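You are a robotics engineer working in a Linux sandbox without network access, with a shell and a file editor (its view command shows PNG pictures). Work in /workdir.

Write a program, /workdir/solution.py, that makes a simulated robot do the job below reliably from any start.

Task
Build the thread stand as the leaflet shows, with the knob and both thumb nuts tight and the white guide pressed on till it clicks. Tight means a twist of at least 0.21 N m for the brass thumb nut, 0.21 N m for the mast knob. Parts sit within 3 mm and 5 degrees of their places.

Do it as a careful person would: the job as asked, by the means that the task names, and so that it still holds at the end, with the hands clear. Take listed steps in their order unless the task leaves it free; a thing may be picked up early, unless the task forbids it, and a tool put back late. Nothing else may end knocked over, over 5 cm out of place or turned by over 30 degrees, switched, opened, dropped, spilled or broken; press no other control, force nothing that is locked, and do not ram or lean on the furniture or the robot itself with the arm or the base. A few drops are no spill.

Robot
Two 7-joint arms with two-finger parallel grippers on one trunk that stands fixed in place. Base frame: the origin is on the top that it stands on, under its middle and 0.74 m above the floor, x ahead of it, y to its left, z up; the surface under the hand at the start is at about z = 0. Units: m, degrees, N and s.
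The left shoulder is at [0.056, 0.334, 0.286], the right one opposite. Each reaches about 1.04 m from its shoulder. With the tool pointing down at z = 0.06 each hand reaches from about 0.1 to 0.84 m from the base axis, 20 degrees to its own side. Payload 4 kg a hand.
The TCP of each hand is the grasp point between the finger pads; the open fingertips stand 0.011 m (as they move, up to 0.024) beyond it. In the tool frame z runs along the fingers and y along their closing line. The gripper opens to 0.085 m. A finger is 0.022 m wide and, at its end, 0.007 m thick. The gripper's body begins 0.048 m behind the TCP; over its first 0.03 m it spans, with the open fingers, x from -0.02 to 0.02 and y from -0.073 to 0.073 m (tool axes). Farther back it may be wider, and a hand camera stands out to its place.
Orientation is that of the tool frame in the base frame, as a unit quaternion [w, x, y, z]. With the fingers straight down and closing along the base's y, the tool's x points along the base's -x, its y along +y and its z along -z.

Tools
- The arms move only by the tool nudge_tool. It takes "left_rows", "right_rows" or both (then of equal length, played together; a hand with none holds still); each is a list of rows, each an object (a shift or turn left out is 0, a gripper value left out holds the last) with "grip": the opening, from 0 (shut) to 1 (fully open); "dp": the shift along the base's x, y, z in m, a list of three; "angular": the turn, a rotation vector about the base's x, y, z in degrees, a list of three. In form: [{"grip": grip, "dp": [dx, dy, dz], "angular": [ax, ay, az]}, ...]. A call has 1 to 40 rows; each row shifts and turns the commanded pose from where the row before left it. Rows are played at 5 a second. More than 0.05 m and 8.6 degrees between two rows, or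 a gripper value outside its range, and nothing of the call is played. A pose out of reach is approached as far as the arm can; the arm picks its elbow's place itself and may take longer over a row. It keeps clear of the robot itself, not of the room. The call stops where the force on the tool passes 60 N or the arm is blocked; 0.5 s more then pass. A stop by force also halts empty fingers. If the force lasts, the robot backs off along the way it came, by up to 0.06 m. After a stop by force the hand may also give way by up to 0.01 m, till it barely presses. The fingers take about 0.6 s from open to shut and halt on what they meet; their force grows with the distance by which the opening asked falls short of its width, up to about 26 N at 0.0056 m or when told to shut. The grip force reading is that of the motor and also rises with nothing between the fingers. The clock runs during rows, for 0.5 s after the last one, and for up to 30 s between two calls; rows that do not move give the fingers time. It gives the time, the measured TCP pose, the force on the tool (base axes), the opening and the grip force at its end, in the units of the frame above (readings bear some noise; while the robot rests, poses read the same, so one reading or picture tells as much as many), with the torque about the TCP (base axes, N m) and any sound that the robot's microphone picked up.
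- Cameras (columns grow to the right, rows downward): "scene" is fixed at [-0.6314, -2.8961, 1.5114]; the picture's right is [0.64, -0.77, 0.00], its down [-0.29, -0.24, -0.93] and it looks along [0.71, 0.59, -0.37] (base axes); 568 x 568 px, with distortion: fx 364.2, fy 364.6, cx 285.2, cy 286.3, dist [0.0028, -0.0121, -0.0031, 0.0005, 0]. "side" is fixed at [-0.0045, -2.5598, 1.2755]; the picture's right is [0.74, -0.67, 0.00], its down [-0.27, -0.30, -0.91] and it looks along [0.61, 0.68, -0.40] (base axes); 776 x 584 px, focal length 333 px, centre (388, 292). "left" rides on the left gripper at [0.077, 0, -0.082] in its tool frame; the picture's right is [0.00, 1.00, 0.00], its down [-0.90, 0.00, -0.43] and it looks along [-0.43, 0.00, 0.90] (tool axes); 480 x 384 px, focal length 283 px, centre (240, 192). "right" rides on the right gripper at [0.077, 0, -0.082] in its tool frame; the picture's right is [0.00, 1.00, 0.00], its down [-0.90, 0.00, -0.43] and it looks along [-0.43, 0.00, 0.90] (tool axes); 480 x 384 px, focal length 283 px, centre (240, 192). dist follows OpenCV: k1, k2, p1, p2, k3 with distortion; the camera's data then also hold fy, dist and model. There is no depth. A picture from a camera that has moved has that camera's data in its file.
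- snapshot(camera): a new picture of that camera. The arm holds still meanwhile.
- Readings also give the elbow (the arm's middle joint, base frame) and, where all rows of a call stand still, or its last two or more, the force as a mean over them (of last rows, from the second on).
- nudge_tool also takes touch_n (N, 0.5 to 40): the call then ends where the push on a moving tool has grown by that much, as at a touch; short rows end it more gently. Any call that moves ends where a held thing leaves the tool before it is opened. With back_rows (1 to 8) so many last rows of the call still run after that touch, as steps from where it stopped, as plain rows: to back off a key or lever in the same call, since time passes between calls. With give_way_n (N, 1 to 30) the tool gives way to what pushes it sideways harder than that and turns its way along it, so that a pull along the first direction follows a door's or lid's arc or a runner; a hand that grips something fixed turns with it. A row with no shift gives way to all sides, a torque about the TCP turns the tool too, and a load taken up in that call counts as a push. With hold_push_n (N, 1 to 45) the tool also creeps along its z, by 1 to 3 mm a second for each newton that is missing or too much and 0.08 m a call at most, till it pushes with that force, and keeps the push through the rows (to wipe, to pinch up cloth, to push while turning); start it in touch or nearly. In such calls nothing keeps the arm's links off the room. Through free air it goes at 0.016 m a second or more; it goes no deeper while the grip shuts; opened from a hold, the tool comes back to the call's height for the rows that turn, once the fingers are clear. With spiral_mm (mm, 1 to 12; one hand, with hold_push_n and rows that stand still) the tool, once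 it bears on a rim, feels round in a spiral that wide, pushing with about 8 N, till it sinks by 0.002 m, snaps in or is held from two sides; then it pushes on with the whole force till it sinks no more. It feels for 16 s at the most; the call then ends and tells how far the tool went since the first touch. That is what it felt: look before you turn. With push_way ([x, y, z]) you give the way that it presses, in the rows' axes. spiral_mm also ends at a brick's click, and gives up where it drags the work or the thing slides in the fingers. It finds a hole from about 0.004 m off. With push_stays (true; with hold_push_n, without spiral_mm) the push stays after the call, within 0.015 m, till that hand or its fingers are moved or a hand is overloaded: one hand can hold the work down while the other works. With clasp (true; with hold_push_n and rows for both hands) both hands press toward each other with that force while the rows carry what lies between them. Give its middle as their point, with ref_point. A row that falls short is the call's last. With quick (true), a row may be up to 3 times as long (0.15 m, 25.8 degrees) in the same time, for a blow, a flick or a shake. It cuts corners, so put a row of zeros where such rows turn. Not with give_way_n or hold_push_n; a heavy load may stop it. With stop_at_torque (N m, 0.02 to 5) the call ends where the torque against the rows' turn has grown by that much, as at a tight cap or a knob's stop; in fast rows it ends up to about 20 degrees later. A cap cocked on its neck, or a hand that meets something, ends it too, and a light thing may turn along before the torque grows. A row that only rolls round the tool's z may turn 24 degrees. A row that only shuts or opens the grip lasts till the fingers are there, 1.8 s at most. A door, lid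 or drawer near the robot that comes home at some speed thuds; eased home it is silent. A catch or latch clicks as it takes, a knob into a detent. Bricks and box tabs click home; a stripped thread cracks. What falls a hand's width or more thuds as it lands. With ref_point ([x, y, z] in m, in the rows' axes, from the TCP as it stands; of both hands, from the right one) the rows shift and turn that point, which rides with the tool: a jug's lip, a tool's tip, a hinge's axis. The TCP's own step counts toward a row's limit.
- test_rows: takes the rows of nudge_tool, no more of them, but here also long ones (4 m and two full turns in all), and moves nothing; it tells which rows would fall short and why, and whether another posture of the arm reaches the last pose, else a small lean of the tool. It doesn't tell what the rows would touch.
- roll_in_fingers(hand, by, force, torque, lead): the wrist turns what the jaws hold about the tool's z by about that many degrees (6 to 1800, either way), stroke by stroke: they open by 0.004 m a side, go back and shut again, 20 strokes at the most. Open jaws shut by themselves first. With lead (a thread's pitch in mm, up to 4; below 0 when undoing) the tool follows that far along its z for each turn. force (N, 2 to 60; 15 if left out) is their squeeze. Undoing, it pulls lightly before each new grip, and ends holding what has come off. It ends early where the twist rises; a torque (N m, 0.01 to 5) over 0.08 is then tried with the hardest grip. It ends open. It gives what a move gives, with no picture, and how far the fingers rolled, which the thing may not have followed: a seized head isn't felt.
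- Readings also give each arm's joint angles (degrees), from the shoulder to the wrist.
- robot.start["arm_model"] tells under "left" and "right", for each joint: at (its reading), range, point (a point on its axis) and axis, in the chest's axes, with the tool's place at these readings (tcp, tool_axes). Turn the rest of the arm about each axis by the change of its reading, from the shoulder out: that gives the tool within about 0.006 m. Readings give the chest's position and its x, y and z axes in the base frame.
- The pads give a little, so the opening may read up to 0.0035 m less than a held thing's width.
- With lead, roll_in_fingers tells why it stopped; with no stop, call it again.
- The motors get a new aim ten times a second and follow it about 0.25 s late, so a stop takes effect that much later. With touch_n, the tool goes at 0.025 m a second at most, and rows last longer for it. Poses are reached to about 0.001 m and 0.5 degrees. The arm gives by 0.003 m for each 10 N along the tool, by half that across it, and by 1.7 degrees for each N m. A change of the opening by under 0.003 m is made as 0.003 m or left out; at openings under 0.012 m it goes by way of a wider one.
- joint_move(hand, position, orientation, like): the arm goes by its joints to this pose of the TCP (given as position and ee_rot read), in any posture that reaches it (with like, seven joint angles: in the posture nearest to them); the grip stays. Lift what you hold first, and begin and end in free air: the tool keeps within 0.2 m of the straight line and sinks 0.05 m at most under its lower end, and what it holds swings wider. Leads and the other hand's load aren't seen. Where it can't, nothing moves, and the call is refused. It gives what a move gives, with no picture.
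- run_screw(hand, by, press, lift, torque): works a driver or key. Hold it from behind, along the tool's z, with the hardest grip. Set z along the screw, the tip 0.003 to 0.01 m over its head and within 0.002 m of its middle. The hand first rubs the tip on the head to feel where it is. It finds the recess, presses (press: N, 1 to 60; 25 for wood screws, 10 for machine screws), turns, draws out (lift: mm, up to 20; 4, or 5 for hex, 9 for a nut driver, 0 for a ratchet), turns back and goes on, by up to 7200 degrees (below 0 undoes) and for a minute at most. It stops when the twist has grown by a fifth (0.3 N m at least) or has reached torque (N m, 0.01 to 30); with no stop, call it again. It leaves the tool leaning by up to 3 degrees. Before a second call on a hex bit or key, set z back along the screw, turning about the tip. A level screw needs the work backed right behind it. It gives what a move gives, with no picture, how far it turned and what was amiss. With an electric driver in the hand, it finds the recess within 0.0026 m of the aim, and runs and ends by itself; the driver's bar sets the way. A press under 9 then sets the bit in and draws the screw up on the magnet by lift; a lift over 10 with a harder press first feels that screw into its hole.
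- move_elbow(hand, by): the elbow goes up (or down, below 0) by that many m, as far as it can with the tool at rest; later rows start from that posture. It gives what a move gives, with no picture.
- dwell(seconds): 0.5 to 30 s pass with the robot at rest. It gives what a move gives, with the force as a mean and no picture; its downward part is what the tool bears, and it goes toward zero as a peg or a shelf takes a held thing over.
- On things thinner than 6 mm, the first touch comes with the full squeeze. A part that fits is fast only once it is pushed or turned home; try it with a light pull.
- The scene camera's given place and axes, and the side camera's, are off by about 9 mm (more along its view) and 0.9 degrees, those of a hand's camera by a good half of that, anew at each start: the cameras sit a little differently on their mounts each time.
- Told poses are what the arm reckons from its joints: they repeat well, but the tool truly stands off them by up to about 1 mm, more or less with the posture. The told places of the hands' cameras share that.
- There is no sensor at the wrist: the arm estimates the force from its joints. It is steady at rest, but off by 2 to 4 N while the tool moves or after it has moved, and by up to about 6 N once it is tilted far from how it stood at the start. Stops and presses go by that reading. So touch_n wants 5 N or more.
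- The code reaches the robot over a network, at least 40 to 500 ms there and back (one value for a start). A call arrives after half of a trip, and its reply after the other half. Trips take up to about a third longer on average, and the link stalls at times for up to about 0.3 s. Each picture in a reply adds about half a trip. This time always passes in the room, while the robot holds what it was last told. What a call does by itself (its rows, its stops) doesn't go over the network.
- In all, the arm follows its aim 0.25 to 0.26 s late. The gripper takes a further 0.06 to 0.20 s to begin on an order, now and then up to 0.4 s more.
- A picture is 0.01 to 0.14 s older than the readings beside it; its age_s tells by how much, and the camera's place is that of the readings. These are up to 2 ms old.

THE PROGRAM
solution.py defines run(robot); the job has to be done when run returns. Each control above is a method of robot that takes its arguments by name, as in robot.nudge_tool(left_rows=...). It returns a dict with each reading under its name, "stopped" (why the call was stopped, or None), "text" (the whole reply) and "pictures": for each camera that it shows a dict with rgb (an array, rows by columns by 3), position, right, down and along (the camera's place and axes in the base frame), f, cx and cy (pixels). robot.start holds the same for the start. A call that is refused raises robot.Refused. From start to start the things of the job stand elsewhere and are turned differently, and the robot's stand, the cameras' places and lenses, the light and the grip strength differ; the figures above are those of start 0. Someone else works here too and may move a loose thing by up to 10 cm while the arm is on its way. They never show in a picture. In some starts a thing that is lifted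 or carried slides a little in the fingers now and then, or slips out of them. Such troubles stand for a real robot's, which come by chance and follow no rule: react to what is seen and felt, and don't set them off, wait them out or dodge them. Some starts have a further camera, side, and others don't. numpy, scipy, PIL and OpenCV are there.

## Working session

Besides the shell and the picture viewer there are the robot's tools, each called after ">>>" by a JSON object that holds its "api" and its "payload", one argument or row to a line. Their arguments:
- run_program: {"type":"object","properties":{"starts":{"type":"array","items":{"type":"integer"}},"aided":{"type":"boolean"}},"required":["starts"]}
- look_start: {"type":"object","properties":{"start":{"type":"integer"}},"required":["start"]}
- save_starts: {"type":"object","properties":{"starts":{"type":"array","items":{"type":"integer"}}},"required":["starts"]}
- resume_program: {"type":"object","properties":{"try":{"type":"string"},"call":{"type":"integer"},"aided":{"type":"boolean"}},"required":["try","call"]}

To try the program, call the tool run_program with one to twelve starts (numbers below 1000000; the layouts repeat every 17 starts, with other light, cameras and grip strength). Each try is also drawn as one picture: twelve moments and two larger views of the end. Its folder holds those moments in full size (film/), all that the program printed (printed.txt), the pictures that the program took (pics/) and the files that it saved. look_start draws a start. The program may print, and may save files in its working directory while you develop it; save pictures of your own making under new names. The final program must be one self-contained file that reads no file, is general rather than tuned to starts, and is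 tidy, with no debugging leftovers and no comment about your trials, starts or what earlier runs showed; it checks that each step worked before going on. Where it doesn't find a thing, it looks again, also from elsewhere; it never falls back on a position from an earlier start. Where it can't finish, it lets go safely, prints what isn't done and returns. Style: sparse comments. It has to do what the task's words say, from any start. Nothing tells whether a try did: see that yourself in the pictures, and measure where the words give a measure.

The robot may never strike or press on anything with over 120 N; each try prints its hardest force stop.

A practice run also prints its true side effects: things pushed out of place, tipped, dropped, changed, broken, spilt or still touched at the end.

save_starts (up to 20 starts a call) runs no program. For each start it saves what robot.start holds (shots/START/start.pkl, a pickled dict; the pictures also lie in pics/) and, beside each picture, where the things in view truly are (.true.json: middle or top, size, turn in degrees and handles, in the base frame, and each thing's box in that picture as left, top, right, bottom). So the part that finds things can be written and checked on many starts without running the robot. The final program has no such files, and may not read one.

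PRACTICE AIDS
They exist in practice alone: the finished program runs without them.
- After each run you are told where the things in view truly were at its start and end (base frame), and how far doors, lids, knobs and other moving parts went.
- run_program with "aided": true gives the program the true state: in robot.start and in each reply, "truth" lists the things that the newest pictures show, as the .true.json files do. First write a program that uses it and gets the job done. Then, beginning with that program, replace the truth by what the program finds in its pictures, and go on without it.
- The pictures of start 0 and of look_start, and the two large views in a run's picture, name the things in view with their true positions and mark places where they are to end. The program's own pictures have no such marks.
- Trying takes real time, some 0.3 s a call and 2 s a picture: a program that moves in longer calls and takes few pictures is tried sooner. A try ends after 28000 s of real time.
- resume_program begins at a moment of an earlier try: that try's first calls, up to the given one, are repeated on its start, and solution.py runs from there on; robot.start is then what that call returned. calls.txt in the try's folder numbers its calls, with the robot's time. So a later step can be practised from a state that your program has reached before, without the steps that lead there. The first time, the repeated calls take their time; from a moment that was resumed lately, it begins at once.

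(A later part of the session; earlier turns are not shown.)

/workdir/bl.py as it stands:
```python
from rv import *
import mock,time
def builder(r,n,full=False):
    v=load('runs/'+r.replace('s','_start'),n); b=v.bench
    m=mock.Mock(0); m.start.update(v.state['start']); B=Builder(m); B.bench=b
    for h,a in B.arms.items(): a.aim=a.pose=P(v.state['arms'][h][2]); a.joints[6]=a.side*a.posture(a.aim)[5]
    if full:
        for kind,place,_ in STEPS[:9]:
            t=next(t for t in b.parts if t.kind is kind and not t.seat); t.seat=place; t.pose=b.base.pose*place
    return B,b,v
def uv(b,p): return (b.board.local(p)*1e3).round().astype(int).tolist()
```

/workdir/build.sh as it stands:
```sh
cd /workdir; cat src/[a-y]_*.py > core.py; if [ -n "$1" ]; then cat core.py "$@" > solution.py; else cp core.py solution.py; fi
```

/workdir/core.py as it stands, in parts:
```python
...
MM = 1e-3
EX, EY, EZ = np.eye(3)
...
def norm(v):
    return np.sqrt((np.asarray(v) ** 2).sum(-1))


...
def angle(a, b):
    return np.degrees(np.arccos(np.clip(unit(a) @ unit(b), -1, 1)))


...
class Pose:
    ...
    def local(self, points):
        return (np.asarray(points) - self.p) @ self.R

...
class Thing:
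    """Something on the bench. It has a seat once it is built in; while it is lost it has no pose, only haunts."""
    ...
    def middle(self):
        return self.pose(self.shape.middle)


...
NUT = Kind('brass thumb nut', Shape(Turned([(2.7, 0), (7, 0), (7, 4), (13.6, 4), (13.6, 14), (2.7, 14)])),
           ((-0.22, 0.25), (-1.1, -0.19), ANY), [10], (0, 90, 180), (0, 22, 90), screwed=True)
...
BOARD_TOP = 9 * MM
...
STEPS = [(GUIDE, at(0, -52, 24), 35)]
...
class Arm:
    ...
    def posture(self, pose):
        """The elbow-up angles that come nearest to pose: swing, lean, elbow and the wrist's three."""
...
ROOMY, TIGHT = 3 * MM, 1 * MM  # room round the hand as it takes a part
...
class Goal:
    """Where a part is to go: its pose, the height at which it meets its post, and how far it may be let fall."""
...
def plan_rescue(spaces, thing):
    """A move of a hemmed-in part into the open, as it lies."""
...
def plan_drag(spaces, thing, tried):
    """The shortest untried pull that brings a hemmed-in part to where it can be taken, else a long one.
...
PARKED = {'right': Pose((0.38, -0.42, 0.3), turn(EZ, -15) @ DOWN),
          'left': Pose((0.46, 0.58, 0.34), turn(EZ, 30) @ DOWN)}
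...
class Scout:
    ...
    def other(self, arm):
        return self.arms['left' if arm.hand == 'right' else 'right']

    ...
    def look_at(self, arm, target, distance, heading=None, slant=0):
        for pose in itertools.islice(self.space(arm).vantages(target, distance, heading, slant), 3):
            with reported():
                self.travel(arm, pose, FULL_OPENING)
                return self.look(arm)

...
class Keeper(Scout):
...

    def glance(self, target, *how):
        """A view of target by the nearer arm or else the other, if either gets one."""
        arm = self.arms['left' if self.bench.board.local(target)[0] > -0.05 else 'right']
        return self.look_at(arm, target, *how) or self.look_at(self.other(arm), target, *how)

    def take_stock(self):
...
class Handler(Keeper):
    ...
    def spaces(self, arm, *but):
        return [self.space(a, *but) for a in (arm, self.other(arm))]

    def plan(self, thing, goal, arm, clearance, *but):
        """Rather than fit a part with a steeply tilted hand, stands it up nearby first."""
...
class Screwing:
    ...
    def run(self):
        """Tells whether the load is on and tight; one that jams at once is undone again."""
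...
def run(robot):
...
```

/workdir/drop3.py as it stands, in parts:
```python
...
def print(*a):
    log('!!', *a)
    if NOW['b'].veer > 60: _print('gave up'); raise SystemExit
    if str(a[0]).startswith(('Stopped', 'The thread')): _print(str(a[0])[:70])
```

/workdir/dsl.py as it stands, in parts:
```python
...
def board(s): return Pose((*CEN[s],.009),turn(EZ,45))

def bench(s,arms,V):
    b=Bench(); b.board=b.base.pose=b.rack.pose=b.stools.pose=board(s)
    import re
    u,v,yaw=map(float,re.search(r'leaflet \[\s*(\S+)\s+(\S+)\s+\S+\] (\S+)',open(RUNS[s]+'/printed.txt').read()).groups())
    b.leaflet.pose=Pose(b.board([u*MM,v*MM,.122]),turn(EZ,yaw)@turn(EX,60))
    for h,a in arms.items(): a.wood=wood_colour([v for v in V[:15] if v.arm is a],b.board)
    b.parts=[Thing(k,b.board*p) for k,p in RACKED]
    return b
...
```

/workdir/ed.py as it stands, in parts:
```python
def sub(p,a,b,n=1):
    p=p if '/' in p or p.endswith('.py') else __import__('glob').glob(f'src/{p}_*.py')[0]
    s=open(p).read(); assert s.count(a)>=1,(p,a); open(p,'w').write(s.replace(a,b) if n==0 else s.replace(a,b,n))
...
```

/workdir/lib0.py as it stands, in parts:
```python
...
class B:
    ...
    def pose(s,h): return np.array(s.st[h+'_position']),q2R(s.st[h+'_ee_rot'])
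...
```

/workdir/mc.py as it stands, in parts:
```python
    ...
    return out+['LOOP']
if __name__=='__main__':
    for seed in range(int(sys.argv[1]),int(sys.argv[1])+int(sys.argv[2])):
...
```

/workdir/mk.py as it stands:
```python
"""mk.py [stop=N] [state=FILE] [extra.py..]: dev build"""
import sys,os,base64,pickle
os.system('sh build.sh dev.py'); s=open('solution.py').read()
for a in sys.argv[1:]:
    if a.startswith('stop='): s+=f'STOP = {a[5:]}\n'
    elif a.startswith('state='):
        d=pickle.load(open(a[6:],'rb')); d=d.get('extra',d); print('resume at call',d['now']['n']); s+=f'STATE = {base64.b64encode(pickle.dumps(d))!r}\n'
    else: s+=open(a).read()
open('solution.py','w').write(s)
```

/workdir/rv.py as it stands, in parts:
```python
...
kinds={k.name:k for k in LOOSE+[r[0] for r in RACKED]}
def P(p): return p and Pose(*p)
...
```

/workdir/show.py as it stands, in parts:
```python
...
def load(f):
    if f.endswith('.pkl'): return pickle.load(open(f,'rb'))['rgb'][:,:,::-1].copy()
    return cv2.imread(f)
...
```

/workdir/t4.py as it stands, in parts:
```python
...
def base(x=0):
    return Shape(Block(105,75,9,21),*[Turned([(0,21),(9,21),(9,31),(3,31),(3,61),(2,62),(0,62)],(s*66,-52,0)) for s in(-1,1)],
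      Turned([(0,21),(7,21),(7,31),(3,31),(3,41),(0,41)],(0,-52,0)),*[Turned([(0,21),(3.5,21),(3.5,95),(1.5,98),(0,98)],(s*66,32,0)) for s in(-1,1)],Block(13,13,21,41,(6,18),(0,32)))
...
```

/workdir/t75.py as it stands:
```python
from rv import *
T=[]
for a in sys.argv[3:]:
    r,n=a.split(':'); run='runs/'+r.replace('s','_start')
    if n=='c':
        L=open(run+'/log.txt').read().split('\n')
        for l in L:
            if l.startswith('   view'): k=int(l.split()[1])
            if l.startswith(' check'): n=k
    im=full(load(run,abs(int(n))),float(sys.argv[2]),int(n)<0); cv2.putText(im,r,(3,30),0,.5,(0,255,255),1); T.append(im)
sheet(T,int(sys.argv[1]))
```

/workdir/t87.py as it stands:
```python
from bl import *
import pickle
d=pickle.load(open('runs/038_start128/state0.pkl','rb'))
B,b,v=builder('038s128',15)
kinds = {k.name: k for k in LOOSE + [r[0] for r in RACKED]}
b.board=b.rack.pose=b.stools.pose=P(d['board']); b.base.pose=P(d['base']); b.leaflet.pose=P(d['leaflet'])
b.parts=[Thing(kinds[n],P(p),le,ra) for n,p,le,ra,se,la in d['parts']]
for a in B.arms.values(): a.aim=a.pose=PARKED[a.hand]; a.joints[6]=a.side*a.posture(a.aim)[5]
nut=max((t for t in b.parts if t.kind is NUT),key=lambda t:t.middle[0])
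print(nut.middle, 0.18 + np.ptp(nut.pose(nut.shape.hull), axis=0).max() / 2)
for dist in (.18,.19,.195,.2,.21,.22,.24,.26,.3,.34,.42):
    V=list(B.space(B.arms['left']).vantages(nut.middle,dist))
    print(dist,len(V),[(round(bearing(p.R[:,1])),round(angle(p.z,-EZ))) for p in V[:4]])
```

```bash
cd /workdir && export OMP_NUM_THREADS=1 && cp -r src src_c13 && cat ed.py && python3 - <<'E'
from ed import *
sub('j','''    def glance(self, target, *how):
        """A view of target by the nearer arm or else the other, if either gets one."""
        arm = self.arms['left' if self.bench.board.local(target)[0] > -0.05 else 'right']
        return self.look_at(arm, target, *how) or self.look_at(self.other(arm), target, *how)
''','''    def glance(self, target, distance, *how):
        """A view of target by the nearer arm or else the other, from farther off where neither gets that near."""
        nearer = self.arms['left' if self.bench.board.local(target)[0] > -0.05 else 'right']
        views = (self.look_at(arm, target, distance + back, *how)
                 for back in (0, 0.05, 0.1, 0.2) for arm in (nearer, self.other(nearer)))
        return next(filter(None, views), None)
''')
E
sh build.sh && cat >> t87.py <<'E'
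import time
t=time.time()
goal=Goal(NUT.shape,b.base.pose*STEPS[8][1],BOARD_TOP+STEPS[8][2]*MM)
for cl in (ROOMY,TIGHT):
    p=B.plan(nut,goal,B.arms['left'],cl)
    print(cl,p and (p.arm.hand,p.cost,p.grasp.tilt,uv(b,p.goal.pose.p)),time.time()-t)
near=[t for t in b.parts if t is not nut and norm(t.middle-nut.middle)<.22]
print([(t.kind.name,uv(b,t.middle)) for t in near])
E
python3 t87.py | tail -3; grep -n "glance(" src/*
```

```text
def sub(p,a,b,n=1):
    p=p if '/' in p or p.endswith('.py') else __import__('glob').glob(f'src/{p}_*.py')[0]
    s=open(p).read(); assert s.count(a)>=1,(p,a); open(p,'w').write(s.replace(a,b) if n==0 else s.replace(a,b,n))
def between(p,a,b,new):
    p=p if '/' in p or p.endswith('.py') else __import__('glob').glob(f'src/{p}_*.py')[0]
    s=open(p).read(); i=s.index(a); j=s.index(b,i+1) if b else len(s); open(p,'w').write(s[:i]+new+s[j:])
0.003 None 10.614959239959717
0.001 None 21.038807153701782
[('tension spring', [275, -32, 19]), ('silver mast', [345, -110, 70]), ('cone holder', [220, -87, 28])]
src/j_keep.py:14:    def glance(self, target, distance, *how):
src/j_keep.py:49:        views = [self.glance(place, 0.18 + kind.shape.radius, side, -15) for side in (-45, 75, 195)]
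src/j_keep.py:66:            view = self.glance(target, distance, heading)
src/j_keep.py:118:        view = self.glance(base.pose.p, 0.33)
src/j_keep.py:167:            view = self.glance(place, 0.18 + np.ptp(thing.pose(thing.shape.hull), axis=0).max() / 2, heading, slant)
```

```bash
cd /workdir && cat t26.py && cat mock.py | head -70; nproc; ls -d runs/*/state0.pkl | sed 's/.*start//; s/\/.*//' | sort -n | uniq | awk '{printf "%s(%s) ", $1, $1%17}'
```

```text
"""whole build on the kinematic mock with perfect perception"""
from t20 import *
import core as C
class M(mock.Mock):
    def nudge_tool(s,**k):
        h='left' if 'left_rows' in k else 'right'; r=super().nudge_tool(**k)
        w=s.want
        if w and r[h+'_gripper_width']<w and s.hand==h: s.st[h+'_gripper_width']=r[h+'_gripper_width']=w
        if k.get('hold_push_n',0)>20: r['heard']='snap'
        if 'stop_at_torque' in k and 'hold_push_n' not in k:
            s.k+=1
            if s.k>8: r['stopped']='torque'
        return r
class V:
    def __init__(s,arm): s.arm=arm; s.tool=arm.pose
Arm.look=lambda a:V(a)
Keeper.make_out=lambda *a:False; Keeper.check=lambda s,t,v:True; Keeper.watch=lambda *a:False; Handler.pinpoint=lambda s,t,v:t.pose; C.fit_held=lambda sh,h,v,j:h
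Builder.true_place=lambda *a:np.zeros(3); Builder.seat_in=lambda *a:(1,0)
_sk=[-6,0]*99; Builder.skew=lambda *a:_sk.pop(0)
_lo=Handler.lower
def lo(s,tool,left):
    if s.load.thing.kind.screwed and left: _lo(s,tool.up(left-.002),0); s.robot.k=0; return left-.002
    return _lo(s,tool,left)
Handler.lower=lo
_d=Space.detour
def det(s,*a):
    t=time.time(); r=_d(s,*a); print(f' D{r and len(r)}({time.time()-t:.0f}s)',end=''); return r
Space.detour=det
_ro=Space.rounded
def ro(s,st,tick,*a):
    r=_ro(s,st,tick,*a)
    if tick<1: print(f' slow{len(r)}@{len(B.built)}',end='')
    return r
Space.rounded=ro
_take=Handler.take
def take(s,t,P):
    s.robot.want=P.grasp.width; s.robot.hand=P.arm.hand
    if P.cost>62 or not P.goal.final: print(f" {t.kind.name[-8:]}:{P.arm.hand[0]}{P.cost:.0f}t{P.grasp.tilt}"+('' if P.goal.final else f'>{np.round(s.bench.board.local(P.goal.pose.p)[:2]/MM).astype(int)}'),end='',flush=True)
    _take(s,t,P)
Handler.take=take
_lg=Handler.let_go
def lg(s,p): s.robot.want=0; return _lg(s,p)
Handler.let_go=lg
for s in map(int,sys.argv[1:]):
    S,b=setup(s); m=M(s); m.want=m.k=0; B=Builder(m); B.bench=b
    for t in b.parts[:9]: t.racked=True
    g=[t for t in b.parts if t.kind is GUIDE][0]
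    if angle(g.pose.z,EZ)<60:
        R=turn(EZ,70)@turn(EY,90); g.pose=b.settled(g.shape,Pose(g.middle-R@g.shape.middle,R))
    for a in B.arms.values(): a.swing_to(PARKED[a.hand])
    t0=time.time(); print('s',s,end='')
    try: B.build(); B.clear_off()
    except Trouble as e: print('STOP',e)
    print(f' | robot {m.t:.0f}s calls {m.calls} cpu {time.time()-t0:.0f}s',flush=True)
"""Kinematic stand-in for quick checks of the logic (no physics; pictures replayed or blank)."""
import pickle,numpy as np
from scipy.spatial.transform import Rotation as Rot
import lib0
class Refused(Exception): pass
class Mock:
    Refused=Refused
    def __init__(s,start=0,render=None):
        s.start=pickle.load(open(f'shots/{start}/start.pkl','rb')); s.st=dict(s.start); s.render=render; s.t=0; s.calls=0
        s.P={h:(np.array(s.st[h+'_position']),lib0.q2R(s.st[h+'_ee_rot'])) for h in('left','right')}
    def out(s):
        s.calls+=1
        for h,(p,R) in s.P.items():
            s.st[h+'_position']=p.tolist(); s.st[h+'_ee_rot']=lib0.R2q(R); s.st[h+'_joint angles']=lib0.like(h,p,R)
        s.st['t']=round(s.t,1); s.st['stopped']=None; return dict(s.st)
    def nudge_tool(s,left_rows=None,right_rows=None,**k):
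        for h,rows in(('left',left_rows),('right',right_rows)):
            if not rows: continue
            assert len(rows)<=40
            for r in rows:
                p,R=s.P[h]; d=np.array(r.get('dp',[0,0,0])); w=np.array(r.get('angular',[0,0,0]))
                roll=np.linalg.norm(d)<1e-9 and np.linalg.norm(np.cross(w,R[:,2]))<.05
                assert np.linalg.norm(d)<=.05 and np.linalg.norm(w)<=(24 if roll else 8.6),(d,w)
                s.P[h]=(p+d,Rot.from_rotvec(w,degrees=True).as_matrix()@R)
                if 'grip' in r: s.st[h+'_gripper_width']=r['grip']*.085
            s.t+=.2*len(rows)+.7
        return s.out()
    def joint_move(s,hand,position,orientation,like=None):
        s.P[hand]=(np.array(position),lib0.q2R(orientation)); s.t+=8; return s.out()
    def move_elbow(s,hand,by): s.calls-=1; return s.out()
    def snapshot(s,camera):
        p,R=s.P[camera]; C=R@lib0.CAM_R
        pic=dict(position=p+R@lib0.CAM_P,right=C[:,0],down=C[:,1],along=C[:,2],f=283.,cx=240,cy=192)
        pic['rgb']=s.render(pic); return {'pictures':{camera:pic}}
2
0(0) 1(1) 2(2) 3(3) 5(5) 6(6) 8(8) 9(9) 12(12) 13(13) 15(15) 16(16) 17(0) 20(3) 21(4) 23(6) 24(7) 25(8) 26(9) 27(10) 28(11) 29(12) 30(13) 35(1) 36(2) 37(3) 38(4) 39(5) 41(7) 43(9) 47(13) 48(14) 49(15) 50(16) 51(0) 52(1) 53(2) 54(3) 55(4) 57(6) 58(7) 59(8) 61(10) 62(11) 63(12) 64(13) 65(14) 66(15) 67(16) 68(0) 69(1) 70(2) 71(3) 74(6) 76(8) 77(9) 78(10) 79(11) 80(12) 81(13) 82(14) 83(15) 84(16) 85(0) 86(1) 87(2) 88(3) 89(4) 90(5) 91(6) 92(7) 93(8) 94(9) 95(10) 96(11) 97(12) 98(13) 99(14) 100(15) 101(16) 102(0) 103(1) 104(2) 105(3) 107(5) 108(6) 128(9) 
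```

```bash
cd /workdir && export OMP_NUM_THREADS=1 && for r in runs/*_start{9,26,43,77,94}; do [ -f $r/log.txt ] && echo $r && awk '/^STEP 8/,/^STEP 9/' $r/log.txt | grep -v '^   ' | cut -c1-170 | head -6; done; cat runs/034_start111/printed.txt
```

```text
runs/018_start9
runs/020_start26
STEP 8 brass thumb nut after call 302 t809.8 cpu 126
 check: False brass thumb nut [416.7, -146.1, -1.9] t0 s0.75 | true-est [0.2, 0.2, -0.1] t0 
 check: False brass thumb nut [416.8, -146.2, -2.2] t1 s0.73 | true-est [0.0, 0.2, 0.2] t0 
 plan: none (8s)
 plan: left cost 68 tilt 30 tool [-3.9, 0.0, 30.8] w 27.2 to [-40.0, -200.0, -9.0] 
 plan: left cost 68 tilt 30 tool [-3.9, 0.0, 30.8] w 27.2 to [-40.0, -200.0, -9.0] 
runs/021_start43
STEP 8 brass thumb nut after call 213 t537.2 cpu 69
 check: False brass thumb nut [416.2, -144.7, -1.6] t1 s0.90 
 check: False brass thumb nut [415.9, -146.7, -1.1] t16 s0.91L 
 plan: none (9s)
 plan: left cost 82 tilt 30 tool [-3.5, 0.0, 32.1] w 27.2 to [-140.0, -140.0, 0.0] 
 plan: left cost 82 tilt 30 tool [-3.5, 0.0, 32.1] w 27.2 to [-140.0, -140.0, 0.0] 
runs/028_start77
STEP 8 brass thumb nut after call 240 t531.1 cpu 62
 check: False brass thumb nut [417.9, -148.1, -1.7] t15 s0.87L 
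 check: False brass thumb nut [417.4, -148.1, -1.7] t15 s0.89L 
 plan: none (8s)
 plan: left cost 64 tilt 15 tool [1.6, 0.0, 31.1] w 27.2 to [-140.0, -140.0, 0.0] 
 plan: left cost 64 tilt 15 tool [1.6, 0.0, 31.1] w 27.2 to [-140.0, -140.0, 0.0] 
runs/030_start77
STEP 8 guide arm after call 252 t611.6 cpu 127
 check: True guide arm [0.1, -123.3, 13.0] t1 s0.00R | true-est [0.5, -0.6, -0.0] t0 
 plan: left cost 25 tilt 0 tool [0.0, 0.0, 25.7] w 22.0 to [-0.0, 32.0, 248.0] 
 pinpoint: [0.7, 0.0, 0.9] 0.1deg like 0.66 
DROP guide arm 5 [4.0, -96.1, 169.2]
!! the guide arm slipped out
runs/031_start77
STEP 8 brass thumb nut after call 295 t695.6 cpu 117
 check: False brass thumb nut [416.5, -146.4, -1.9] t15 s0.86L 
 check: False brass thumb nut [416.8, -146.6, -2.3] t15 s0.89L 
 plan: none (10s)
 plan: none (10s)
 plan: none (10s)
runs/029_start94
STEP 8 brass thumb nut after call 217 t486.3 cpu 62
 check: False brass thumb nut [415.7, -146.0, -2.1] t1 s0.89 
 check: False brass thumb nut [416.1, -147.5, -2.2] t12 s0.91L 
 plan: none (9s)
 plan: left cost 69 tilt 15 tool [2.3, 0.0, 32.3] w 27.2 to [-140.0, -120.0, 0.0] 
 plan: left cost 69 tilt 15 tool [2.3, 0.0, 32.3] w 27.2 to [-140.0, -120.0, 0.0] 
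the brass thumb nut slipped out
the silver mast slipped out
The thread stand is built.
```

```bash
cd /workdir && export OMP_NUM_THREADS=1 && awk '/^STEP 8/,/^STEP 9/' runs/031_start77/log.txt | grep -v '^   ' | cut -c1-170 | head -16; cat > t88.py <<'E'
from bl import *
import pickle,time
def state(run,k):
    d=pickle.load(open(f"runs/{run.replace('s','_start')}/state0.pkl",'rb'))
    B,b,v=builder(run,2)
    b.board=b.rack.pose=b.stools.pose=P(d['board']); b.base.pose=P(d['base']); b.leaflet.pose=P(d['leaflet'])
    b.parts=[Thing(kinds[n],P(p),le,ra) for n,p,le,ra,se,la in d['parts']]
    for a in B.arms.values(): a.aim=a.pose=PARKED[a.hand]; a.joints[6]=a.side*a.posture(a.aim)[5]
    for kind,place,_ in STEPS[:k]:
        t=min((t for t in b.parts if t.kind is kind and not t.seat),key=lambda t:norm(t.middle-(b.base.pose*place).p)); t.seat=place; t.pose=b.base.pose*place
    return B,b
if __name__=='__main__':
    B,b=state('038s128',8)
    nut=max((t for t in b.parts if t.kind is NUT),key=lambda t:t.middle[0])
    goal=Goal(NUT.shape,b.base.pose*STEPS[8][1],BOARD_TOP+STEPS[8][2]*MM)
    t=time.time()
    print(uv(b,nut.middle),uv(b,np.array([.872,.354,.007])),angle(nut.pose.z,EZ),b.board.R.T@nut.pose.z)
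    for cl in (TIGHT,):
        p=B.plan(nut,goal,B.arms['left'],cl)
        print(cl,p and (p.arm.hand,p.cost,p.grasp.tilt,uv(b,p.goal.pose.p)),time.time()-t)
    p=plan_rescue(B.spaces(B.arms['left'],nut),nut); print('rescue',p and (p.arm.hand,p.cost,p.grasp.tilt,uv(b,p.goal.pose.p)),time.time()-t)
    p=plan_drag(B.spaces(B.arms['left'],nut),nut,[]); print('drag',p and (p[0]@b.board.R,p[1].hand),time.time()-t)
E
python3 t88.py
```

```text
STEP 8 brass thumb nut after call 295 t695.6 cpu 117
 check: False brass thumb nut [416.5, -146.4, -1.9] t15 s0.86L 
 check: False brass thumb nut [416.8, -146.6, -2.3] t15 s0.89L 
 plan: none (10s)
 plan: none (10s)
 plan: none (10s)
 plan: left cost 67 tilt 15 tool [1.6, 0.0, 31.1] w 27.2 to [-140.0, -140.0, 0.0] 
 plan: left cost 67 tilt 15 tool [1.6, 0.0, 31.1] w 27.2 to [-140.0, -140.0, 0.0] 
 plan: left cost 75 tilt 45 tool [-14.1, 0.0, 118.1] w 18.0 to [-91.2, -148.8, 9.0] (2s)
 check: True silver mast [345.0, -108.8, 69.9] t1 s0.00R | true-est [1.5, -0.3, 0.1] t0 
 plan: left cost 75 tilt 45 tool [-14.1, 0.0, 118.1] w 18.0 to [-91.2, -148.8, 9.0] 
 pinpoint: [0.2, 0.3, -0.3] 0.8deg like 0.62 
 fit_held: [-0.1, 0.2, -2.1] [-0.4, 3.8, 0.1] e0.54 true-est [-1.1, -1.0, 2.7] tilt 86 
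 lower: left 1.4 of 0.0, off [0.7, -0.2] 
 check: False silver mast [-136.9, -102.5, 9.2] t90 s0.54 | true-est [-1.8, -1.5, -0.2] t90 
 check: False brass thumb nut [416.8, -145.2, -2.3] t2 s0.91 
[419, -147, -1] [416, -146, -2] 22.07730906205025 [-0.30409498  0.2208958   0.92667755]
0.001 None 9.822640657424927
rescue None 12.272995233535767
drag None 13.360898494720459
```

```bash
cd /workdir && export OMP_NUM_THREADS=1 && python3 mk.py stop=9
```

```text
(no output)
```

>>> {"api": "run_program", "payload": {
  "starts": [128,145],
  "aided": true
}}

```text
start 128: the program ran to its end; ended at 1591 s after 430 calls; force stops 0; side effects: none; picture: runs/039_start128/film.png
truly, at the start (base frame, m): cone holder middle [0.392, -0.081, 0.036], turned -164.0 degrees; cork pad middle [0.201, -0.189, 0.005], turned -159.0 degrees; purple yarn cone middle [0.15, -0.034, 0.065], turned -133.0 degrees; cork pad middle [0.745, 0.146, 0.005], turned -13.0 degrees; tension disc middle [0.606, 0.25, 0.021], turned 45.0 degrees; cone holder middle [0.691, 0.257, 0.036], turned 129.0 degrees; tension spring middle [0.691, 0.334, 0.028], turned 45.0 degrees; green mast middle [0.308, -0.159, 0.075], turned 45.0 degrees; orange yarn cone middle [0.504, 0.506, 0.056], turned 52.0 degrees; silver mast middle [0.795, 0.329, 0.079], turned 45.0 degrees; guide arm middle [0.56, 0.076, 0.022], turned 45.0 degrees; mast knob middle [0.547, 0.337, 0.021], turned -75.0 degrees; brass thumb nut middle [0.872, 0.354, 0.007], turned 103.0 degrees; thread stand leaflet middle [0.307, 0.342, 0.133], turned 45.0 degrees; thread stand base middle [0.474, 0.163, 0.054], turned 45.0 degrees; thread stand board middle [0.488, 0.148, 0.015], turned 45.0 degrees
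truly, at the end (base frame, m): cone holder middle [0.393, -0.081, 0.036], turned -164.0 degrees; cork pad middle [0.201, -0.189, 0.005], turned -159.0 degrees; tension disc middle [0.464, 0.08, 0.035], turned 46.0 degrees; tension disc middle [0.464, 0.08, 0.04], turned 18.0 degrees; purple yarn cone middle [0.15, -0.034, 0.065], turned -133.0 degrees; tension spring middle [0.465, 0.081, 0.051], turned -5.0 degrees; cork pad middle [0.745, 0.146, 0.005], turned -13.0 degrees; tension disc middle [0.557, 0.174, 0.035], turned 35.0 degrees; cone holder middle [0.691, 0.257, 0.036], turned 129.0 degrees; tension disc middle [0.557, 0.174, 0.04], turned 44.0 degrees; tension spring middle [0.557, 0.172, 0.051], turned 12.0 degrees; green mast middle [0.308, -0.159, 0.075], turned 45.0 degrees; orange yarn cone middle [0.504, 0.506, 0.056], turned 52.0 degrees; silver mast middle [0.602, 0.319, 0.018], turned -45.0 degrees; guide arm middle [0.56, 0.077, 0.022], turned 45.0 degrees; china guide middle [0.511, 0.127, 0.045], turned -6.0 degrees
truly, parts that move: brown carton back bottom flap turns from 90 (shut) to 0 (open) degrees: 0 at the start, 0 to 0 on the way, 0 at the end; brown carton front bottom flap turns from 90 (shut) to 0 (open) degrees: 0 at the start, 0 to 0 on the way, 0 at the end; brown carton left bottom flap turns from 90 (shut) to 0 (open) degrees: 0 at the start, 0 to 0 on the way, 0 at the end
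[176] the brass thumb nut is not where it was
[252] the fingers met something by the brass thumb nut
[260] the fingers met something by the brass thumb nut
[270] the fingers met something by the brass thumb nut
[278] the fingers met something by the brass thumb nut
[288] the fingers met something by the brass thumb nut
[297] the brass thumb nut lay where it could not be taken
[309] the right hand fell short: None
[325] the right hand fell short: None
[331] the right hand fell short: None
[337] the right hand fell short: None
[347] the right hand fell short: None
[353] the right hand fell short: None
[359] the right hand fell short: None
[374] the left hand fell short: None

start 145: the program ran to its end; ended at 856 s after 323 calls; force stops 0; side effects: none; picture: runs/039_start145/film.png
truly, at the start (base frame, m): cone holder middle [0.392, -0.081, 0.036], turned -164.0 degrees; cork pad middle [0.201, -0.189, 0.005], turned -159.0 degrees; tension disc middle [0.387, 0.03, 0.021], turned 45.0 degrees; tension disc middle [0.343, -0.013, 0.021], turned 45.0 degrees; purple yarn cone middle [0.15, -0.034, 0.065], turned -133.0 degrees; tension spring middle [0.302, -0.054, 0.028], turned 45.0 degrees; cork pad middle [0.745, 0.146, 0.005], turned -13.0 degrees; tension disc middle [0.606, 0.25, 0.021], turned 45.0 degrees; cone holder middle [0.691, 0.257, 0.036], turned 129.0 degrees; tension disc middle [0.65, 0.293, 0.021], turned 45.0 degrees; green mast middle [0.308, -0.159, 0.075], turned 45.0 degrees; orange yarn cone middle [0.504, 0.506, 0.056], turned 52.0 degrees; silver mast middle [0.795, 0.329, 0.079], turned 45.0 degrees; guide arm middle [0.56, 0.076, 0.022], turned 45.0 degrees; china guide middle [0.353, 0.183, 0.018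], turned 74.0 degrees; mast knob middle [0.547, 0.337, 0.021], turned -75.0 degrees
truly, at the end (base frame, m): cone holder middle [0.393, -0.081, 0.036], turned -164.0 degrees; cork pad middle [0.201, -0.189, 0.005], turned -159.0 degrees; tension disc middle [0.464, 0.08, 0.035], turned 46.0 degrees; tension disc middle [0.464, 0.08, 0.04], turned 44.0 degrees; purple yarn cone middle [0.15, -0.034, 0.065], turned -133.0 degrees; tension spring middle [0.463, 0.08, 0.051], turned 65.0 degrees; cork pad middle [0.745, 0.146, 0.005], turned -13.0 degrees; tension disc middle [0.558, 0.173, 0.035], turned 34.0 degrees; cone holder middle [0.691, 0.257, 0.036], turned 129.0 degrees; tension disc middle [0.558, 0.173, 0.04], turned 12.0 degrees; green mast middle [0.308, -0.159, 0.075], turned 45.0 degrees; silver mast middle [0.602, 0.318, 0.018], turned -45.0 degrees; guide arm middle [0.56, 0.077, 0.022], turned 45.0 degrees; china guide middle [0.511, 0.126, 0.045], turned -55.0 degrees; mast knob middle [0.548, 0.337, 0.021], turned -75.0 degrees; brass thumb nut middle [0.464, 0.08, 0.067], turned 63.0 degrees
```

```bash
cd /workdir; awk '/^STEP 8/,/^END/' runs/039_start128/log.txt | grep -v '^   #' | grep -v 'follow_base\|plan: none' | sed 's/brass thumb //' | cut -c1-130 | uniq | awk '/^   view/{printf "v%s ",$2; next}{print}' | head -90
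```

```text
STEP 8 nut after call 222 t609.3 cpu 57
v62  check: False nut [416.7, -145.6, -2.4] t3 s0.66L 
v63  check: True nut [417.0, -145.6, -2.5] t0 s0.76 | true-est [0.1, -0.7, 0.5] t0 
 plan: left cost 117 tilt 45 tool [9.1, 0.0, 29.0] w 27.2 to [-140.0, -120.0, 0.0] 
 plan: left cost 117 tilt 45 tool [9.1, 0.0, 29.0] w 27.2 to [-140.0, -120.0, 0.0] (2s)
 plan: left cost 87 tilt 60 tool [17.2, 0.0, 79.9] w 18.0 to [269.0, 20.0, 9.0] 
v64  check: True silver mast [345.9, -109.2, 69.9] t0 s0.00R | true-est [0.1, -1.2, 0.1] t0 
 plan: left cost 82 tilt 60 tool [17.2, 0.0, 79.9] w 18.0 to [269.0, 20.0, 9.0] 
v65  pinpoint: [0.1, -0.3, -0.6] 1.2deg like 0.59 
v66  fit_held: [-0.0, -0.0, 0.1] [-0.1, -1.5, 0.1] e0.80 true-est [0.1, 0.3, -0.3] tilt 89 
 lower: left 0.1 of 0.0, off [0.7, 0.1] 
v67  check: False silver mast [200.6, 20.2, 9.3] t91 s0.72 | true-est [0.4, -0.1, -0.3] t90 
v68  check: False nut [417.0, -145.8, -2.6] t1 s0.80 | true-est [-0.0, -0.7, 0.6] t0 
v69  check: True nut [417.0, -145.9, -2.6] t1 s0.81 | true-est [-0.1, -0.5, 0.6] t0 
 plan: left cost 117 tilt 45 tool [9.1, 0.0, 29.0] w 27.2 to [-140.0, -120.0, 0.0] (2s)
v70  pinpoint: [-0.9, 0.4, 0.8] 1.3deg like 0.68 
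!! the fingers met something by the nut
v71 v72  check: True nut [417.0, -145.7, -2.7] t1 s0.75 | true-est [0.0, -0.7, 0.7] t0 
 plan: left cost 117 tilt 45 tool [-9.1, 0.0, 29.0] w 27.2 to [-140.0, -120.0, 0.0] (2s)
v73  pinpoint: [-0.6, 0.2, 0.5] 0.2deg like 0.76 
!! the fingers met something by the nut
v74 v75  check: True nut [417.0, -145.8, -2.8] t1 s0.75 | true-est [-408.0, -274.6, 60.8] t0 
 plan: left cost 117 tilt 45 tool [9.1, 0.0, 29.0] w 27.2 to [-140.0, -120.0, 0.0] 
v76  pinpoint: [-0.8, 0.4, 0.9] 1.4deg like 0.67 
!! the fingers met something by the nut
v77 v78  check: True nut [417.0, -145.6, -2.7] t1 s0.68 | true-est [0.1, -0.8, 0.7] t0 
 plan: left cost 117 tilt 45 tool [-9.1, 0.0, 29.0] w 27.2 to [-140.0, -120.0, 0.0] (2s)
v79  pinpoint: [-0.6, 0.2, 0.7] 0.3deg like 0.78 
!! the fingers met something by the nut
v80 v81  check: True nut [417.0, -145.5, -2.7] t1 s0.69 
 plan: left cost 118 tilt 45 tool [9.1, 0.0, 29.0] w 27.2 to [-140.0, -120.0, 0.0] 
v82  pinpoint: [-0.7, 0.1, 0.9] 1.0deg like 0.67 
!! the fingers met something by the nut
v83 v84  check: True nut [416.9, -145.2, -2.2] t1 s0.64 | true-est [0.5, -1.0, 0.2] t0 
 plan_rescue: none (2s)
!! the nut lay where it could not be taken
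v85 v86  seek: nut [419.1, -148.4, -2.0] t2 s0.58 
v87  check: False nut [419.2, -148.6, -2.4] t2 s0.61L | true-est [-0.6, -1.2, 0.4] t0 
v88  check: False nut [419.3, -148.8, -2.8] t2 s0.62L | true-est [-0.7, -1.1, 0.8] t0 
!! the right hand fell short: None
v89 v90 v91  make_out: False at [419.2, -148.6, -2.4] nut [419.3, -148.8, -2.8] t2 s0.62 | true-est [-0.7, -1.1, 0.8] t0 (3s)
v92  check: False nut [419.1, -148.8, -3.1] t2 s0.62L | true-est [-0.7, -0.9, 1.1] t0 
v93  check: False nut [419.1, -148.7, -3.0] t2 s0.62L | true-est [-0.6, -1.0, 1.0] t0 
!! the right hand fell short: None
v94 !! the right hand fell short: None
v95 !! the right hand fell short: None
v96  make_out: False at [419.1, -148.8, -3.1] nut [419.1, -148.7, -3.0] t2 s0.62 | true-est [-0.6, -1.0, 1.0] t0 
v97  check: False nut [419.1, -148.7, -3.0] t2 s0.62L | true-est [-0.6, -1.1, 1.0] t0 
v98  check: False nut [419.1, -148.6, -3.0] t2 s0.62L | true-est [-0.5, -1.1, 1.0] t0 
!! the right hand fell short: None
v99 !! the right hand fell short: None
v100 !! the right hand fell short: None
v101  make_out: False at [419.1, -148.7, -3.0] nut [419.1, -148.6, -3.0] t2 s0.62 | true-est [-0.5, -1.1, 1.0] t0 
v102  check: False nut [419.1, -148.8, -3.0] t2 s0.62L | true-est [-0.7, -1.0, 1.0] t0 
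v103  check: True nut [419.1, -148.1, -2.1] t1 s0.64 | true-est [-0.2, -1.4, 0.1] t0 
 plan: left cost 120 tilt 45 tool [9.1, 0.0, 30.5] w 27.2 to [-140.0, -120.0, 0.0] 
v104  pinpoint: [-0.0, -0.1, 0.2] 1.2deg like 0.72 
!! the left hand fell short: None
v105  fit_held: [-0.3, -0.0, -0.3] [0.0, 0.1, -0.0] e0.69 true-est [-0.1, -0.2, 0.1] tilt 0 
 lower: left 0.3 of 0.0, off [0.1, 1.1] 
v106  check: False nut [-139.4, -119.3, 6.9] t0 s0.63 | true-est [-0.7, -0.2, 0.1] t0 
v107 v108  check: True nut [-139.6, -118.5, 7.2] t1 s0.73 | true-est [5.0, 99.5, 50.8] t0 
 plan: left cost 35 tilt 0 tool [0.0, 0.0, 26.9] w 27.2 to [66.0, -52.0, 50.8] 
v109  pinpoint: [-0.0, -0.4, -0.1] 1.0deg like 0.91 
v110  fit_held: [0.2, 0.2, 0.3] [-0.2, -1.8, -0.0] e0.67  
 true_place: [1.1, 0.4, 0.0] 
 lower: left 5.6 of 7.7, off [0.2, -0.6] 
 tighten: True turned 2246 range -130 130 
v111  seat_in: 0.36 -0.8 
STEP 9 cork pad after call 430 t1589.8 cpu 401
END t1589.8 calls 430 views 111 cpu 401
```

```bash
cd /workdir && awk '/^STEP 8/,/^END/' runs/039_start145/log.txt | grep -v '^   #' | grep -v 'follow_base\|plan: none' | sed 's/brass thumb //' | cut -c1-130 | uniq | awk '/^   view/{printf "v%s ",$2; next}{print}' | head -30
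```

```text
STEP 8 nut after call 245 t608.0 cpu 69
v57  check: False nut [416.4, -145.1, -2.0] t1 s0.74 
v58  check: False nut [416.3, -145.1, -2.0] t0 s0.71 
 plan: left cost 69 tilt 30 tool [-3.9, 0.0, 30.8] w 27.2 to [-140.0, -120.0, 0.0] (3s)
 plan: left cost 84 tilt 60 tool [17.2, 0.0, 79.9] w 18.0 to [269.0, 20.0, 9.0] 
v59  check: True silver mast [345.2, -109.2, 69.9] t1 s0.00R | true-est [-0.3, 0.1, 0.1] t0 
 plan: left cost 83 tilt 60 tool [17.2, 0.0, 79.9] w 18.0 to [269.0, 20.0, 9.0] 
v60  pinpoint: [0.4, -0.2, 0.3] 1.5deg like 0.56 
v61  fit_held: [-0.3, 0.1, -0.3] [-0.3, 0.2, 0.3] e0.85 true-est [0.1, -0.7, -0.2] tilt 89 
 lower: left -0.0 of 0.0, off [0.0, -0.0] 
v62  check: True silver mast [200.6, 19.5, 9.0] t90 s0.72 | true-est [-1.1, 0.1, 0.0] t90 
v63  check: True nut [416.4, -145.0, -1.7] t0 s0.77 
 plan: left cost 65 tilt 30 tool [3.5, 0.0, 32.1] w 27.2 to [-140.0, -120.0, 0.0] (3s)
v64  pinpoint: [0.0, 0.1, 0.0] 0.3deg like 0.81 
v65  fit_held: [-0.8, 0.2, -0.7] [-0.7, -0.3, 0.4] e0.87  
 lower: left 0.5 of 0.0, off [-0.2, -0.4] 
v66  check: True nut [-140.6, -121.3, 6.9] t1 s0.79 
v67  check: True nut [-139.8, -121.1, 7.4] t1 s0.82 | true-est [2.7, 102.1, 50.6] t0 
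 plan: left cost 24 tilt 0 tool [0.0, 0.0, 29.4] w 27.2 to [66.0, -52.0, 50.8] 
v68  pinpoint: [-0.7, -0.9, -0.8] 0.4deg like 0.89 
v69  fit_held: [0.0, -0.0, 0.1] [0.0, -1.9, -0.0] e0.62  
 true_place: [0.1, 0.6, 0.0] 
 lower: left 5.1 of 7.7, off [0.2, -0.0] 
 tighten: True turned 2670 range -130 130 
v70  seat_in: 0.36 -0.8 
STEP 9 cork pad after call 323 t855.6 cpu 96
END t855.6 calls 323 views 70 cpu 96
```

```bash
cd /workdir && grep -E '^   #(24[89]|25[0-2]|25[7-9]|260|30[89]|37[0-5]) ' runs/039_start128/log.txt | cut -c1-260; echo; grep -A5 'view 64 ' runs/039_start145/log.txt | cut -c1-200; python3 t75.py 2 1 039s128:70 039s128:-68 039s145:64 039s128:9
```

```text
   #248 t742.8 r24 [-478.8, -345.8, 291.4] F[-1.0, 0.9, -0.3] w85.1 J3,7 18,3 e0.70  
   #249 t748.8 l22 [393.8, -112.8, 50.9] F[0.1, 0.7, 2.4] w36.1 J3,7 1,-69 e0.51  
   #251 t753.2 l12 [410.1, -136.1, 23.9] F[0.2, 0.5, 2.5] w36.1 J3,7 1,-76 e0.48 {'touch_n': 9} {'stopped': 'row 12 : the force on the tool changed by as much as was asked; the', 'stopped in row': "the force on the tool changed by as much as was asked; the com
   #252 t755.0 l4 [391.1, -109.7, 55.5] F[-0.1, 0.2, 1.1] w36.1 J3,7 1,-67 e0.52  
   #257 t792.4 l3 [393.3, -110.9, 51.5] F[-0.4, -0.5, 1.1] w35.6 J3,7 -23,69 e0.50  
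   #259 t796.7 l12 [411.3, -136.4, 23.7] F[-3.8, 2.4, 5.5] w36.1 J3,7 -19,67 e0.47 {'touch_n': 9} 
   #260 t798.6 l4 [391.5, -110.4, 51.7] F[-0.4, -0.3, 1.6] w35.6 J3,7 -23,67 e0.50  
   #308 t1052.2 r1 [296.9, -147.5, 92.6] F[-0.1, 0.3, -0.2] w85.1 J3,7 -4,10 e0.36  
   #309 t1058.2 r25 [-478.5, -346.4, 290.8] F[2.2, 2.9, -0.7] w85.1 J3,7 13,3 e0.71  
   #370 t1364.6 l4 [412.5, -141.8, 51.9] F[-0.6, 0.4, 0.4] w27.2 J3,7 -33,-39 e0.46  
   #371 t1374.1 l40 [-75.7, -132.1, 187.3] F[-0.7, 0.8, 1.1] w27.2 J3,7 -87,175 e0.48  {'left hand out ': 'row 37 (row 37: joint 7 at its end (1 is at the shoulder); short by 0.005 m and 4.0 degrees)'}
   #372 t1375.4 l7 [-76.9, -131.9, 186.3] F[-1.0, 0.5, 1.4] w27.2 J3,7 -90,176 e0.46  {'left hand out ': 'row 1 (row 1: joint 7 at its end (1 is at the shoulder); short by 0.013 m and 6.0 degrees)'}
   #373 t1376.6 l1 [-76.6, -131.9, 186.4] F[-0.9, 0.5, 1.3] w27.2 J3,7 -90,176 e0.46  {'left hand out ': 'row 1 (row 1: joint 7 at its end (1 is at the shoulder); short by 0.004 m and 4.0 degrees)'}
   #374 t1384.2 l33 [339.6, -172.2, 206.3] F[0.2, 0.7, 0.3] w27.2 J3,7 -99,-6 e0.38  
   #375 t1386.4 l2 [339.6, -171.6, 226.7] F[-0.8, 2.3, 1.8] w27.2 J3,7 -100,-5 e0.39  

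   view 64 #268 take
 pinpoint: [0.0, 0.1, 0.0] 0.3deg like 0.81 
   #269 t680.5 l12 [415.0, -142.6, 25.0] F[2.0, 0.3, 1.9] w41.6 J3,7 32,-135 e0.44 {'touch_n': 9} 
   #270 t681.9 l1 [413.5, -143.8, 26.4] F[1.4, -1.4, 3.0] w27.3 J3,7 32,-134 e0.44  
   #271 t683.4 l4 [414.4, -142.6, 53.8] F[1.0, -0.3, -1.5] w27.3 J3,7 33,-137 e0.45  
   #272 t688.8 l22 [-137.5, -118.6, 59.5] F[0.4, 0.7, 0.2] w27.3 J3,7 0,-56 e0.57  
```

View /workdir/v.png

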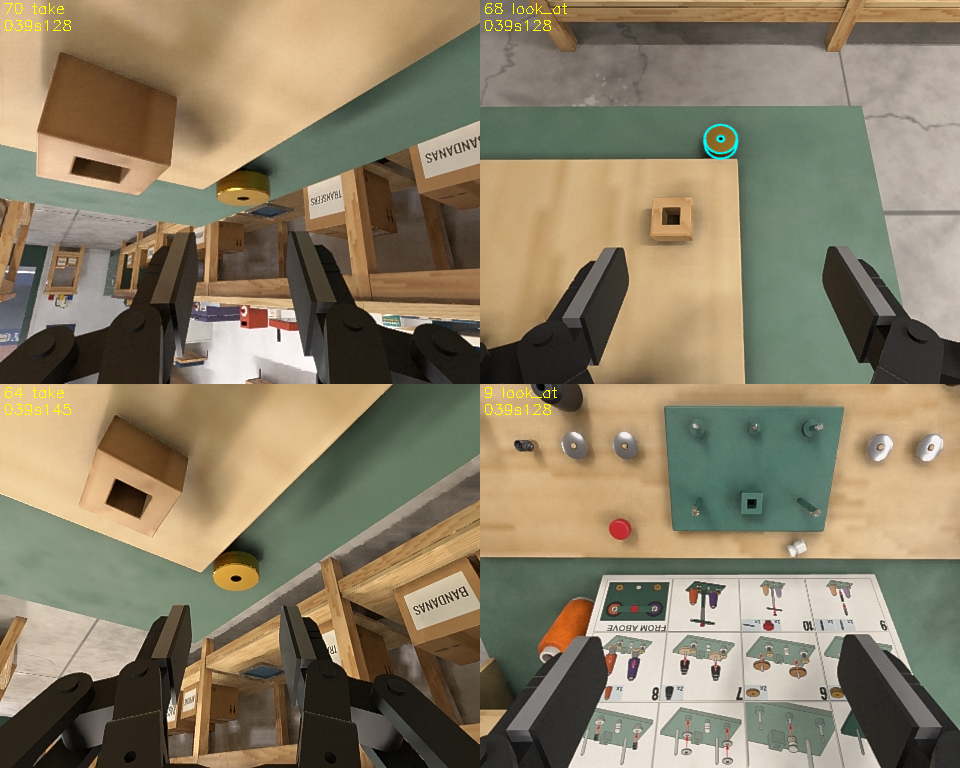

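```bash
cd /workdir && grep -E '^   #(30[5-7]|32[1-3]|32[7-9]) ' runs/039_start128/log.txt | cut -c1-250; grep -n "def floor" -A12 src/f_bench.py; grep -n "def things" -A5 src/f_bench.py; grep -n "^BOARD\|^RACK\|^STOOLS" -A3 src/c_parts.py | head -24; python3 - <<'E'
import pickle,glob,numpy as np
S=[]
for f in glob.glob('runs/0[23]*/state0.pkl'):
    d=pickle.load(open(f,'rb')); st=d['start']; n=int(f.split('start')[1].split('/')[0])
    if n%17==9: print(n,[(np.array(st['arm_model'][h]['point'])[0]+st['chest position']).round(3).tolist() for h in('left','right')])
E
```

```text
   #306 t1044.1 l12 [284.6, 305.0, 331.4] F[0.1, 0.8, 0.8] w84.8 J3,7 20,9 e0.67  
   #307 t1050.2 r24 [301.9, -149.0, 105.7] F[1.1, 0.0, 1.6] w85.1 J3,7 -4,10 e0.35  
   #322 t1125.3 l12 [284.4, 305.1, 331.1] F[-1.8, -0.6, 1.4] w84.8 J3,7 19,9 e0.67  
   #323 t1131.3 r24 [303.3, -149.1, 110.3] F[1.5, 0.2, 2.2] w85.1 J3,7 -3,10 e0.35  
   #328 t1148.4 l12 [284.1, 305.4, 330.9] F[-1.0, 0.7, 1.0] w84.8 J3,7 21,9 e0.67  
   #329 t1154.3 r24 [297.9, -148.7, 86.3] F[1.5, 0.2, -3.5] w85.1 J3,7 -5,11 e0.34  
165:    def floor(self, P):
166-        """The height of what lies under the points: the mat, the board or the base's plate."""
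167-        u, v, _ = np.moveaxis(self.board.local(P), -1, 0)
168-        plate = self.base.pose is not None and (abs(self.base.pose.local(P)[..., :2]) < PLATE.half[:2]).all(-1)
169-        return ((abs(u) < 0.4) & (abs(v + 0.02) < 0.14)) * BOARD_TOP + plate * 13 * MM
170-
171-    def spotted(self, kind, view, pixel):
172-        """About where the middle of a part is that shows at pixel."""
173-        height = kind.shape.middle[2]
174-        return view.at_height(pixel, height + max(BOARD_TOP, self.floor(view.at_height(pixel, height + 0.02))))
175-
176-    def covers(self, point, slack=0):
177-        u, v, _ = self.board.local(point)
162:    def things(self, *but):
163-        return [t for t in (self.base, self.rack, self.leaflet, self.stools, *self.parts) if t.pose and t not in but]
164-
165-    def floor(self, P):
166-        """The height of what lies under the points: the mat, the board or the base's plate."""
167-        u, v, _ = np.moveaxis(self.board.local(P), -1, 0)
92:BOARD_TOP = 9 * MM
93-PLATE = Block(105, 75, -9, 13, soft=2)
94-POSTS = [solid for x in (-66, 66) for solid in
95-         (rod(9, 13, 23.8, (x, -52, 0)), rod(3, 23.8, 59, (x, -52, 0)), rod(4, 13, 89, (x, 32, 0)))]
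--
98:BOARD = Kind('board', Shape(Block(400, 140, -9, 0, at=(0, -20)), spacing=50))
99-BARE_PLATE = Shape(PLATE, spacing=20)
100-EASEL = (0, 155, -8, 1), (-10, 125, -40, -8), (-22, 90, -85, -40), (-37, 55, -140, -85)
101-LEAFLET = Kind('leaflet', Shape(*[Block(214, half, z0, z1, at=(0, y)) for y, half, z0, z1 in EASEL], spacing=10))
102:RACK = Kind('rack', Shape(*[Block(14, 14, 0, 21, at=(x, -110)) for x in (-345, 345)],
103-                          *[Block(4, 22, 0, 8, at=(x, -122)) for x in (-35, 35)],
104-                          *[rod(*size, (s * x, -32, 0)) for size in ((7, 0, 10), (3, 10, 17))
105-                            for s in (-1, 1) for x in (155, 217, 275)]))
106:STOOLS = Kind('stools', Shape(*[Block(90, 100, -9, 110, at=(x, 415)) for x in (-650, 375)], spacing=10))
107-
108-# Where the board holds the parts that come racked, from the middle of the base.
109:RACKED = [(DISC, at(s * x, -32, 10)) for s in (-1, 1) for x in (155, 217)]
110:RACKED += [(SPRING, at(x, -32, 10)) for x in (-275, 275)]
111:RACKED += [(GREEN_MAST, at(-345, -110, 1)), (SILVER_MAST, at(345, -110, 1)), (GUIDE_ARM, at(0, -122, 8))]
112-LOOSE = [PURPLE, ORANGE, KNOB, HOLDER, HOLDER, NUT, NUT, PAD, PAD, GUIDE]
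113-
114-# The leaflet's steps: the part, its place on the base, and the height (mm) of the post or socket that it goes on.
77 [[0.06, 0.33, 0.157], [0.06, -0.33, 0.157]]
43 [[0.06, 0.33, 0.158], [0.06, -0.33, 0.158]]
128 [[0.06, 0.33, 0.158], [0.06, -0.33, 0.158]]
145 [[0.06, 0.33, 0.158], [0.06, -0.33, 0.158]]
77 [[0.06, 0.33, 0.157], [0.06, -0.33, 0.157]]
128 [[0.06, 0.33, 0.158], [0.06, -0.33, 0.158]]
77 [[0.06, 0.33, 0.157], [0.06, -0.33, 0.157]]
94 [[0.06, 0.33, 0.157], [0.06, -0.33, 0.157]]
26 [[0.06, 0.33, 0.158], [0.06, -0.33, 0.158]]
```

```bash
cd /workdir && sed -n 1,158p src/b_shapes.py | grep -n "class \|def \|skin" | head -50
```

```text
5:class Turned:
8:    def __init__(self, profile, at=(0, 0, 0)):
19:    def inside(self, P):
25:    def edges(self, eye, spacing):
51:    def surface(self, spacing):
61:class Block:
64:    def __init__(self, half_x, half_y, z0, z1, hole=(0, 0), at=(0, 0), soft=0.3):
69:    def inside(self, P):
74:    def edges(self, eye, spacing):
89:    def surface(self, spacing):
94:def beyond(a, b):
99:class Boxes:
102:    def __init__(self, boxes):
109:    def gaps(self, P):
115:class Shape:
116:    def __init__(self, *solids, spacing=3):
118:        skins = [s.surface(spacing * MM) for s in solids]
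119:        self.skin = np.vstack(skins)
120:        self.spans = np.array([(P.min(0), P.max(0)) for P in skins])
121:        self.hull = self.skin[ConvexHull(self.skin).vertices]
122:        self.height = self.skin[:, 2].max()
123:        self.middle = (self.skin.min(0) + self.skin.max(0)) / 2
124:        self.radius = norm(self.skin - self.middle).max()
125:        self.bounds = Boxes([np.c_[self.skin.min(0), self.skin.max(0)].ravel() / MM])
127:    def inside(self, P):
130:    def hides(self, P, eye):
142:    def outline(self, eye, spacing):
153:def rod(r, z0, z1, at=(0, 0, 0)):
157:def ring(inner, outer, z0, z1, at=(0, 0, 0)):
```

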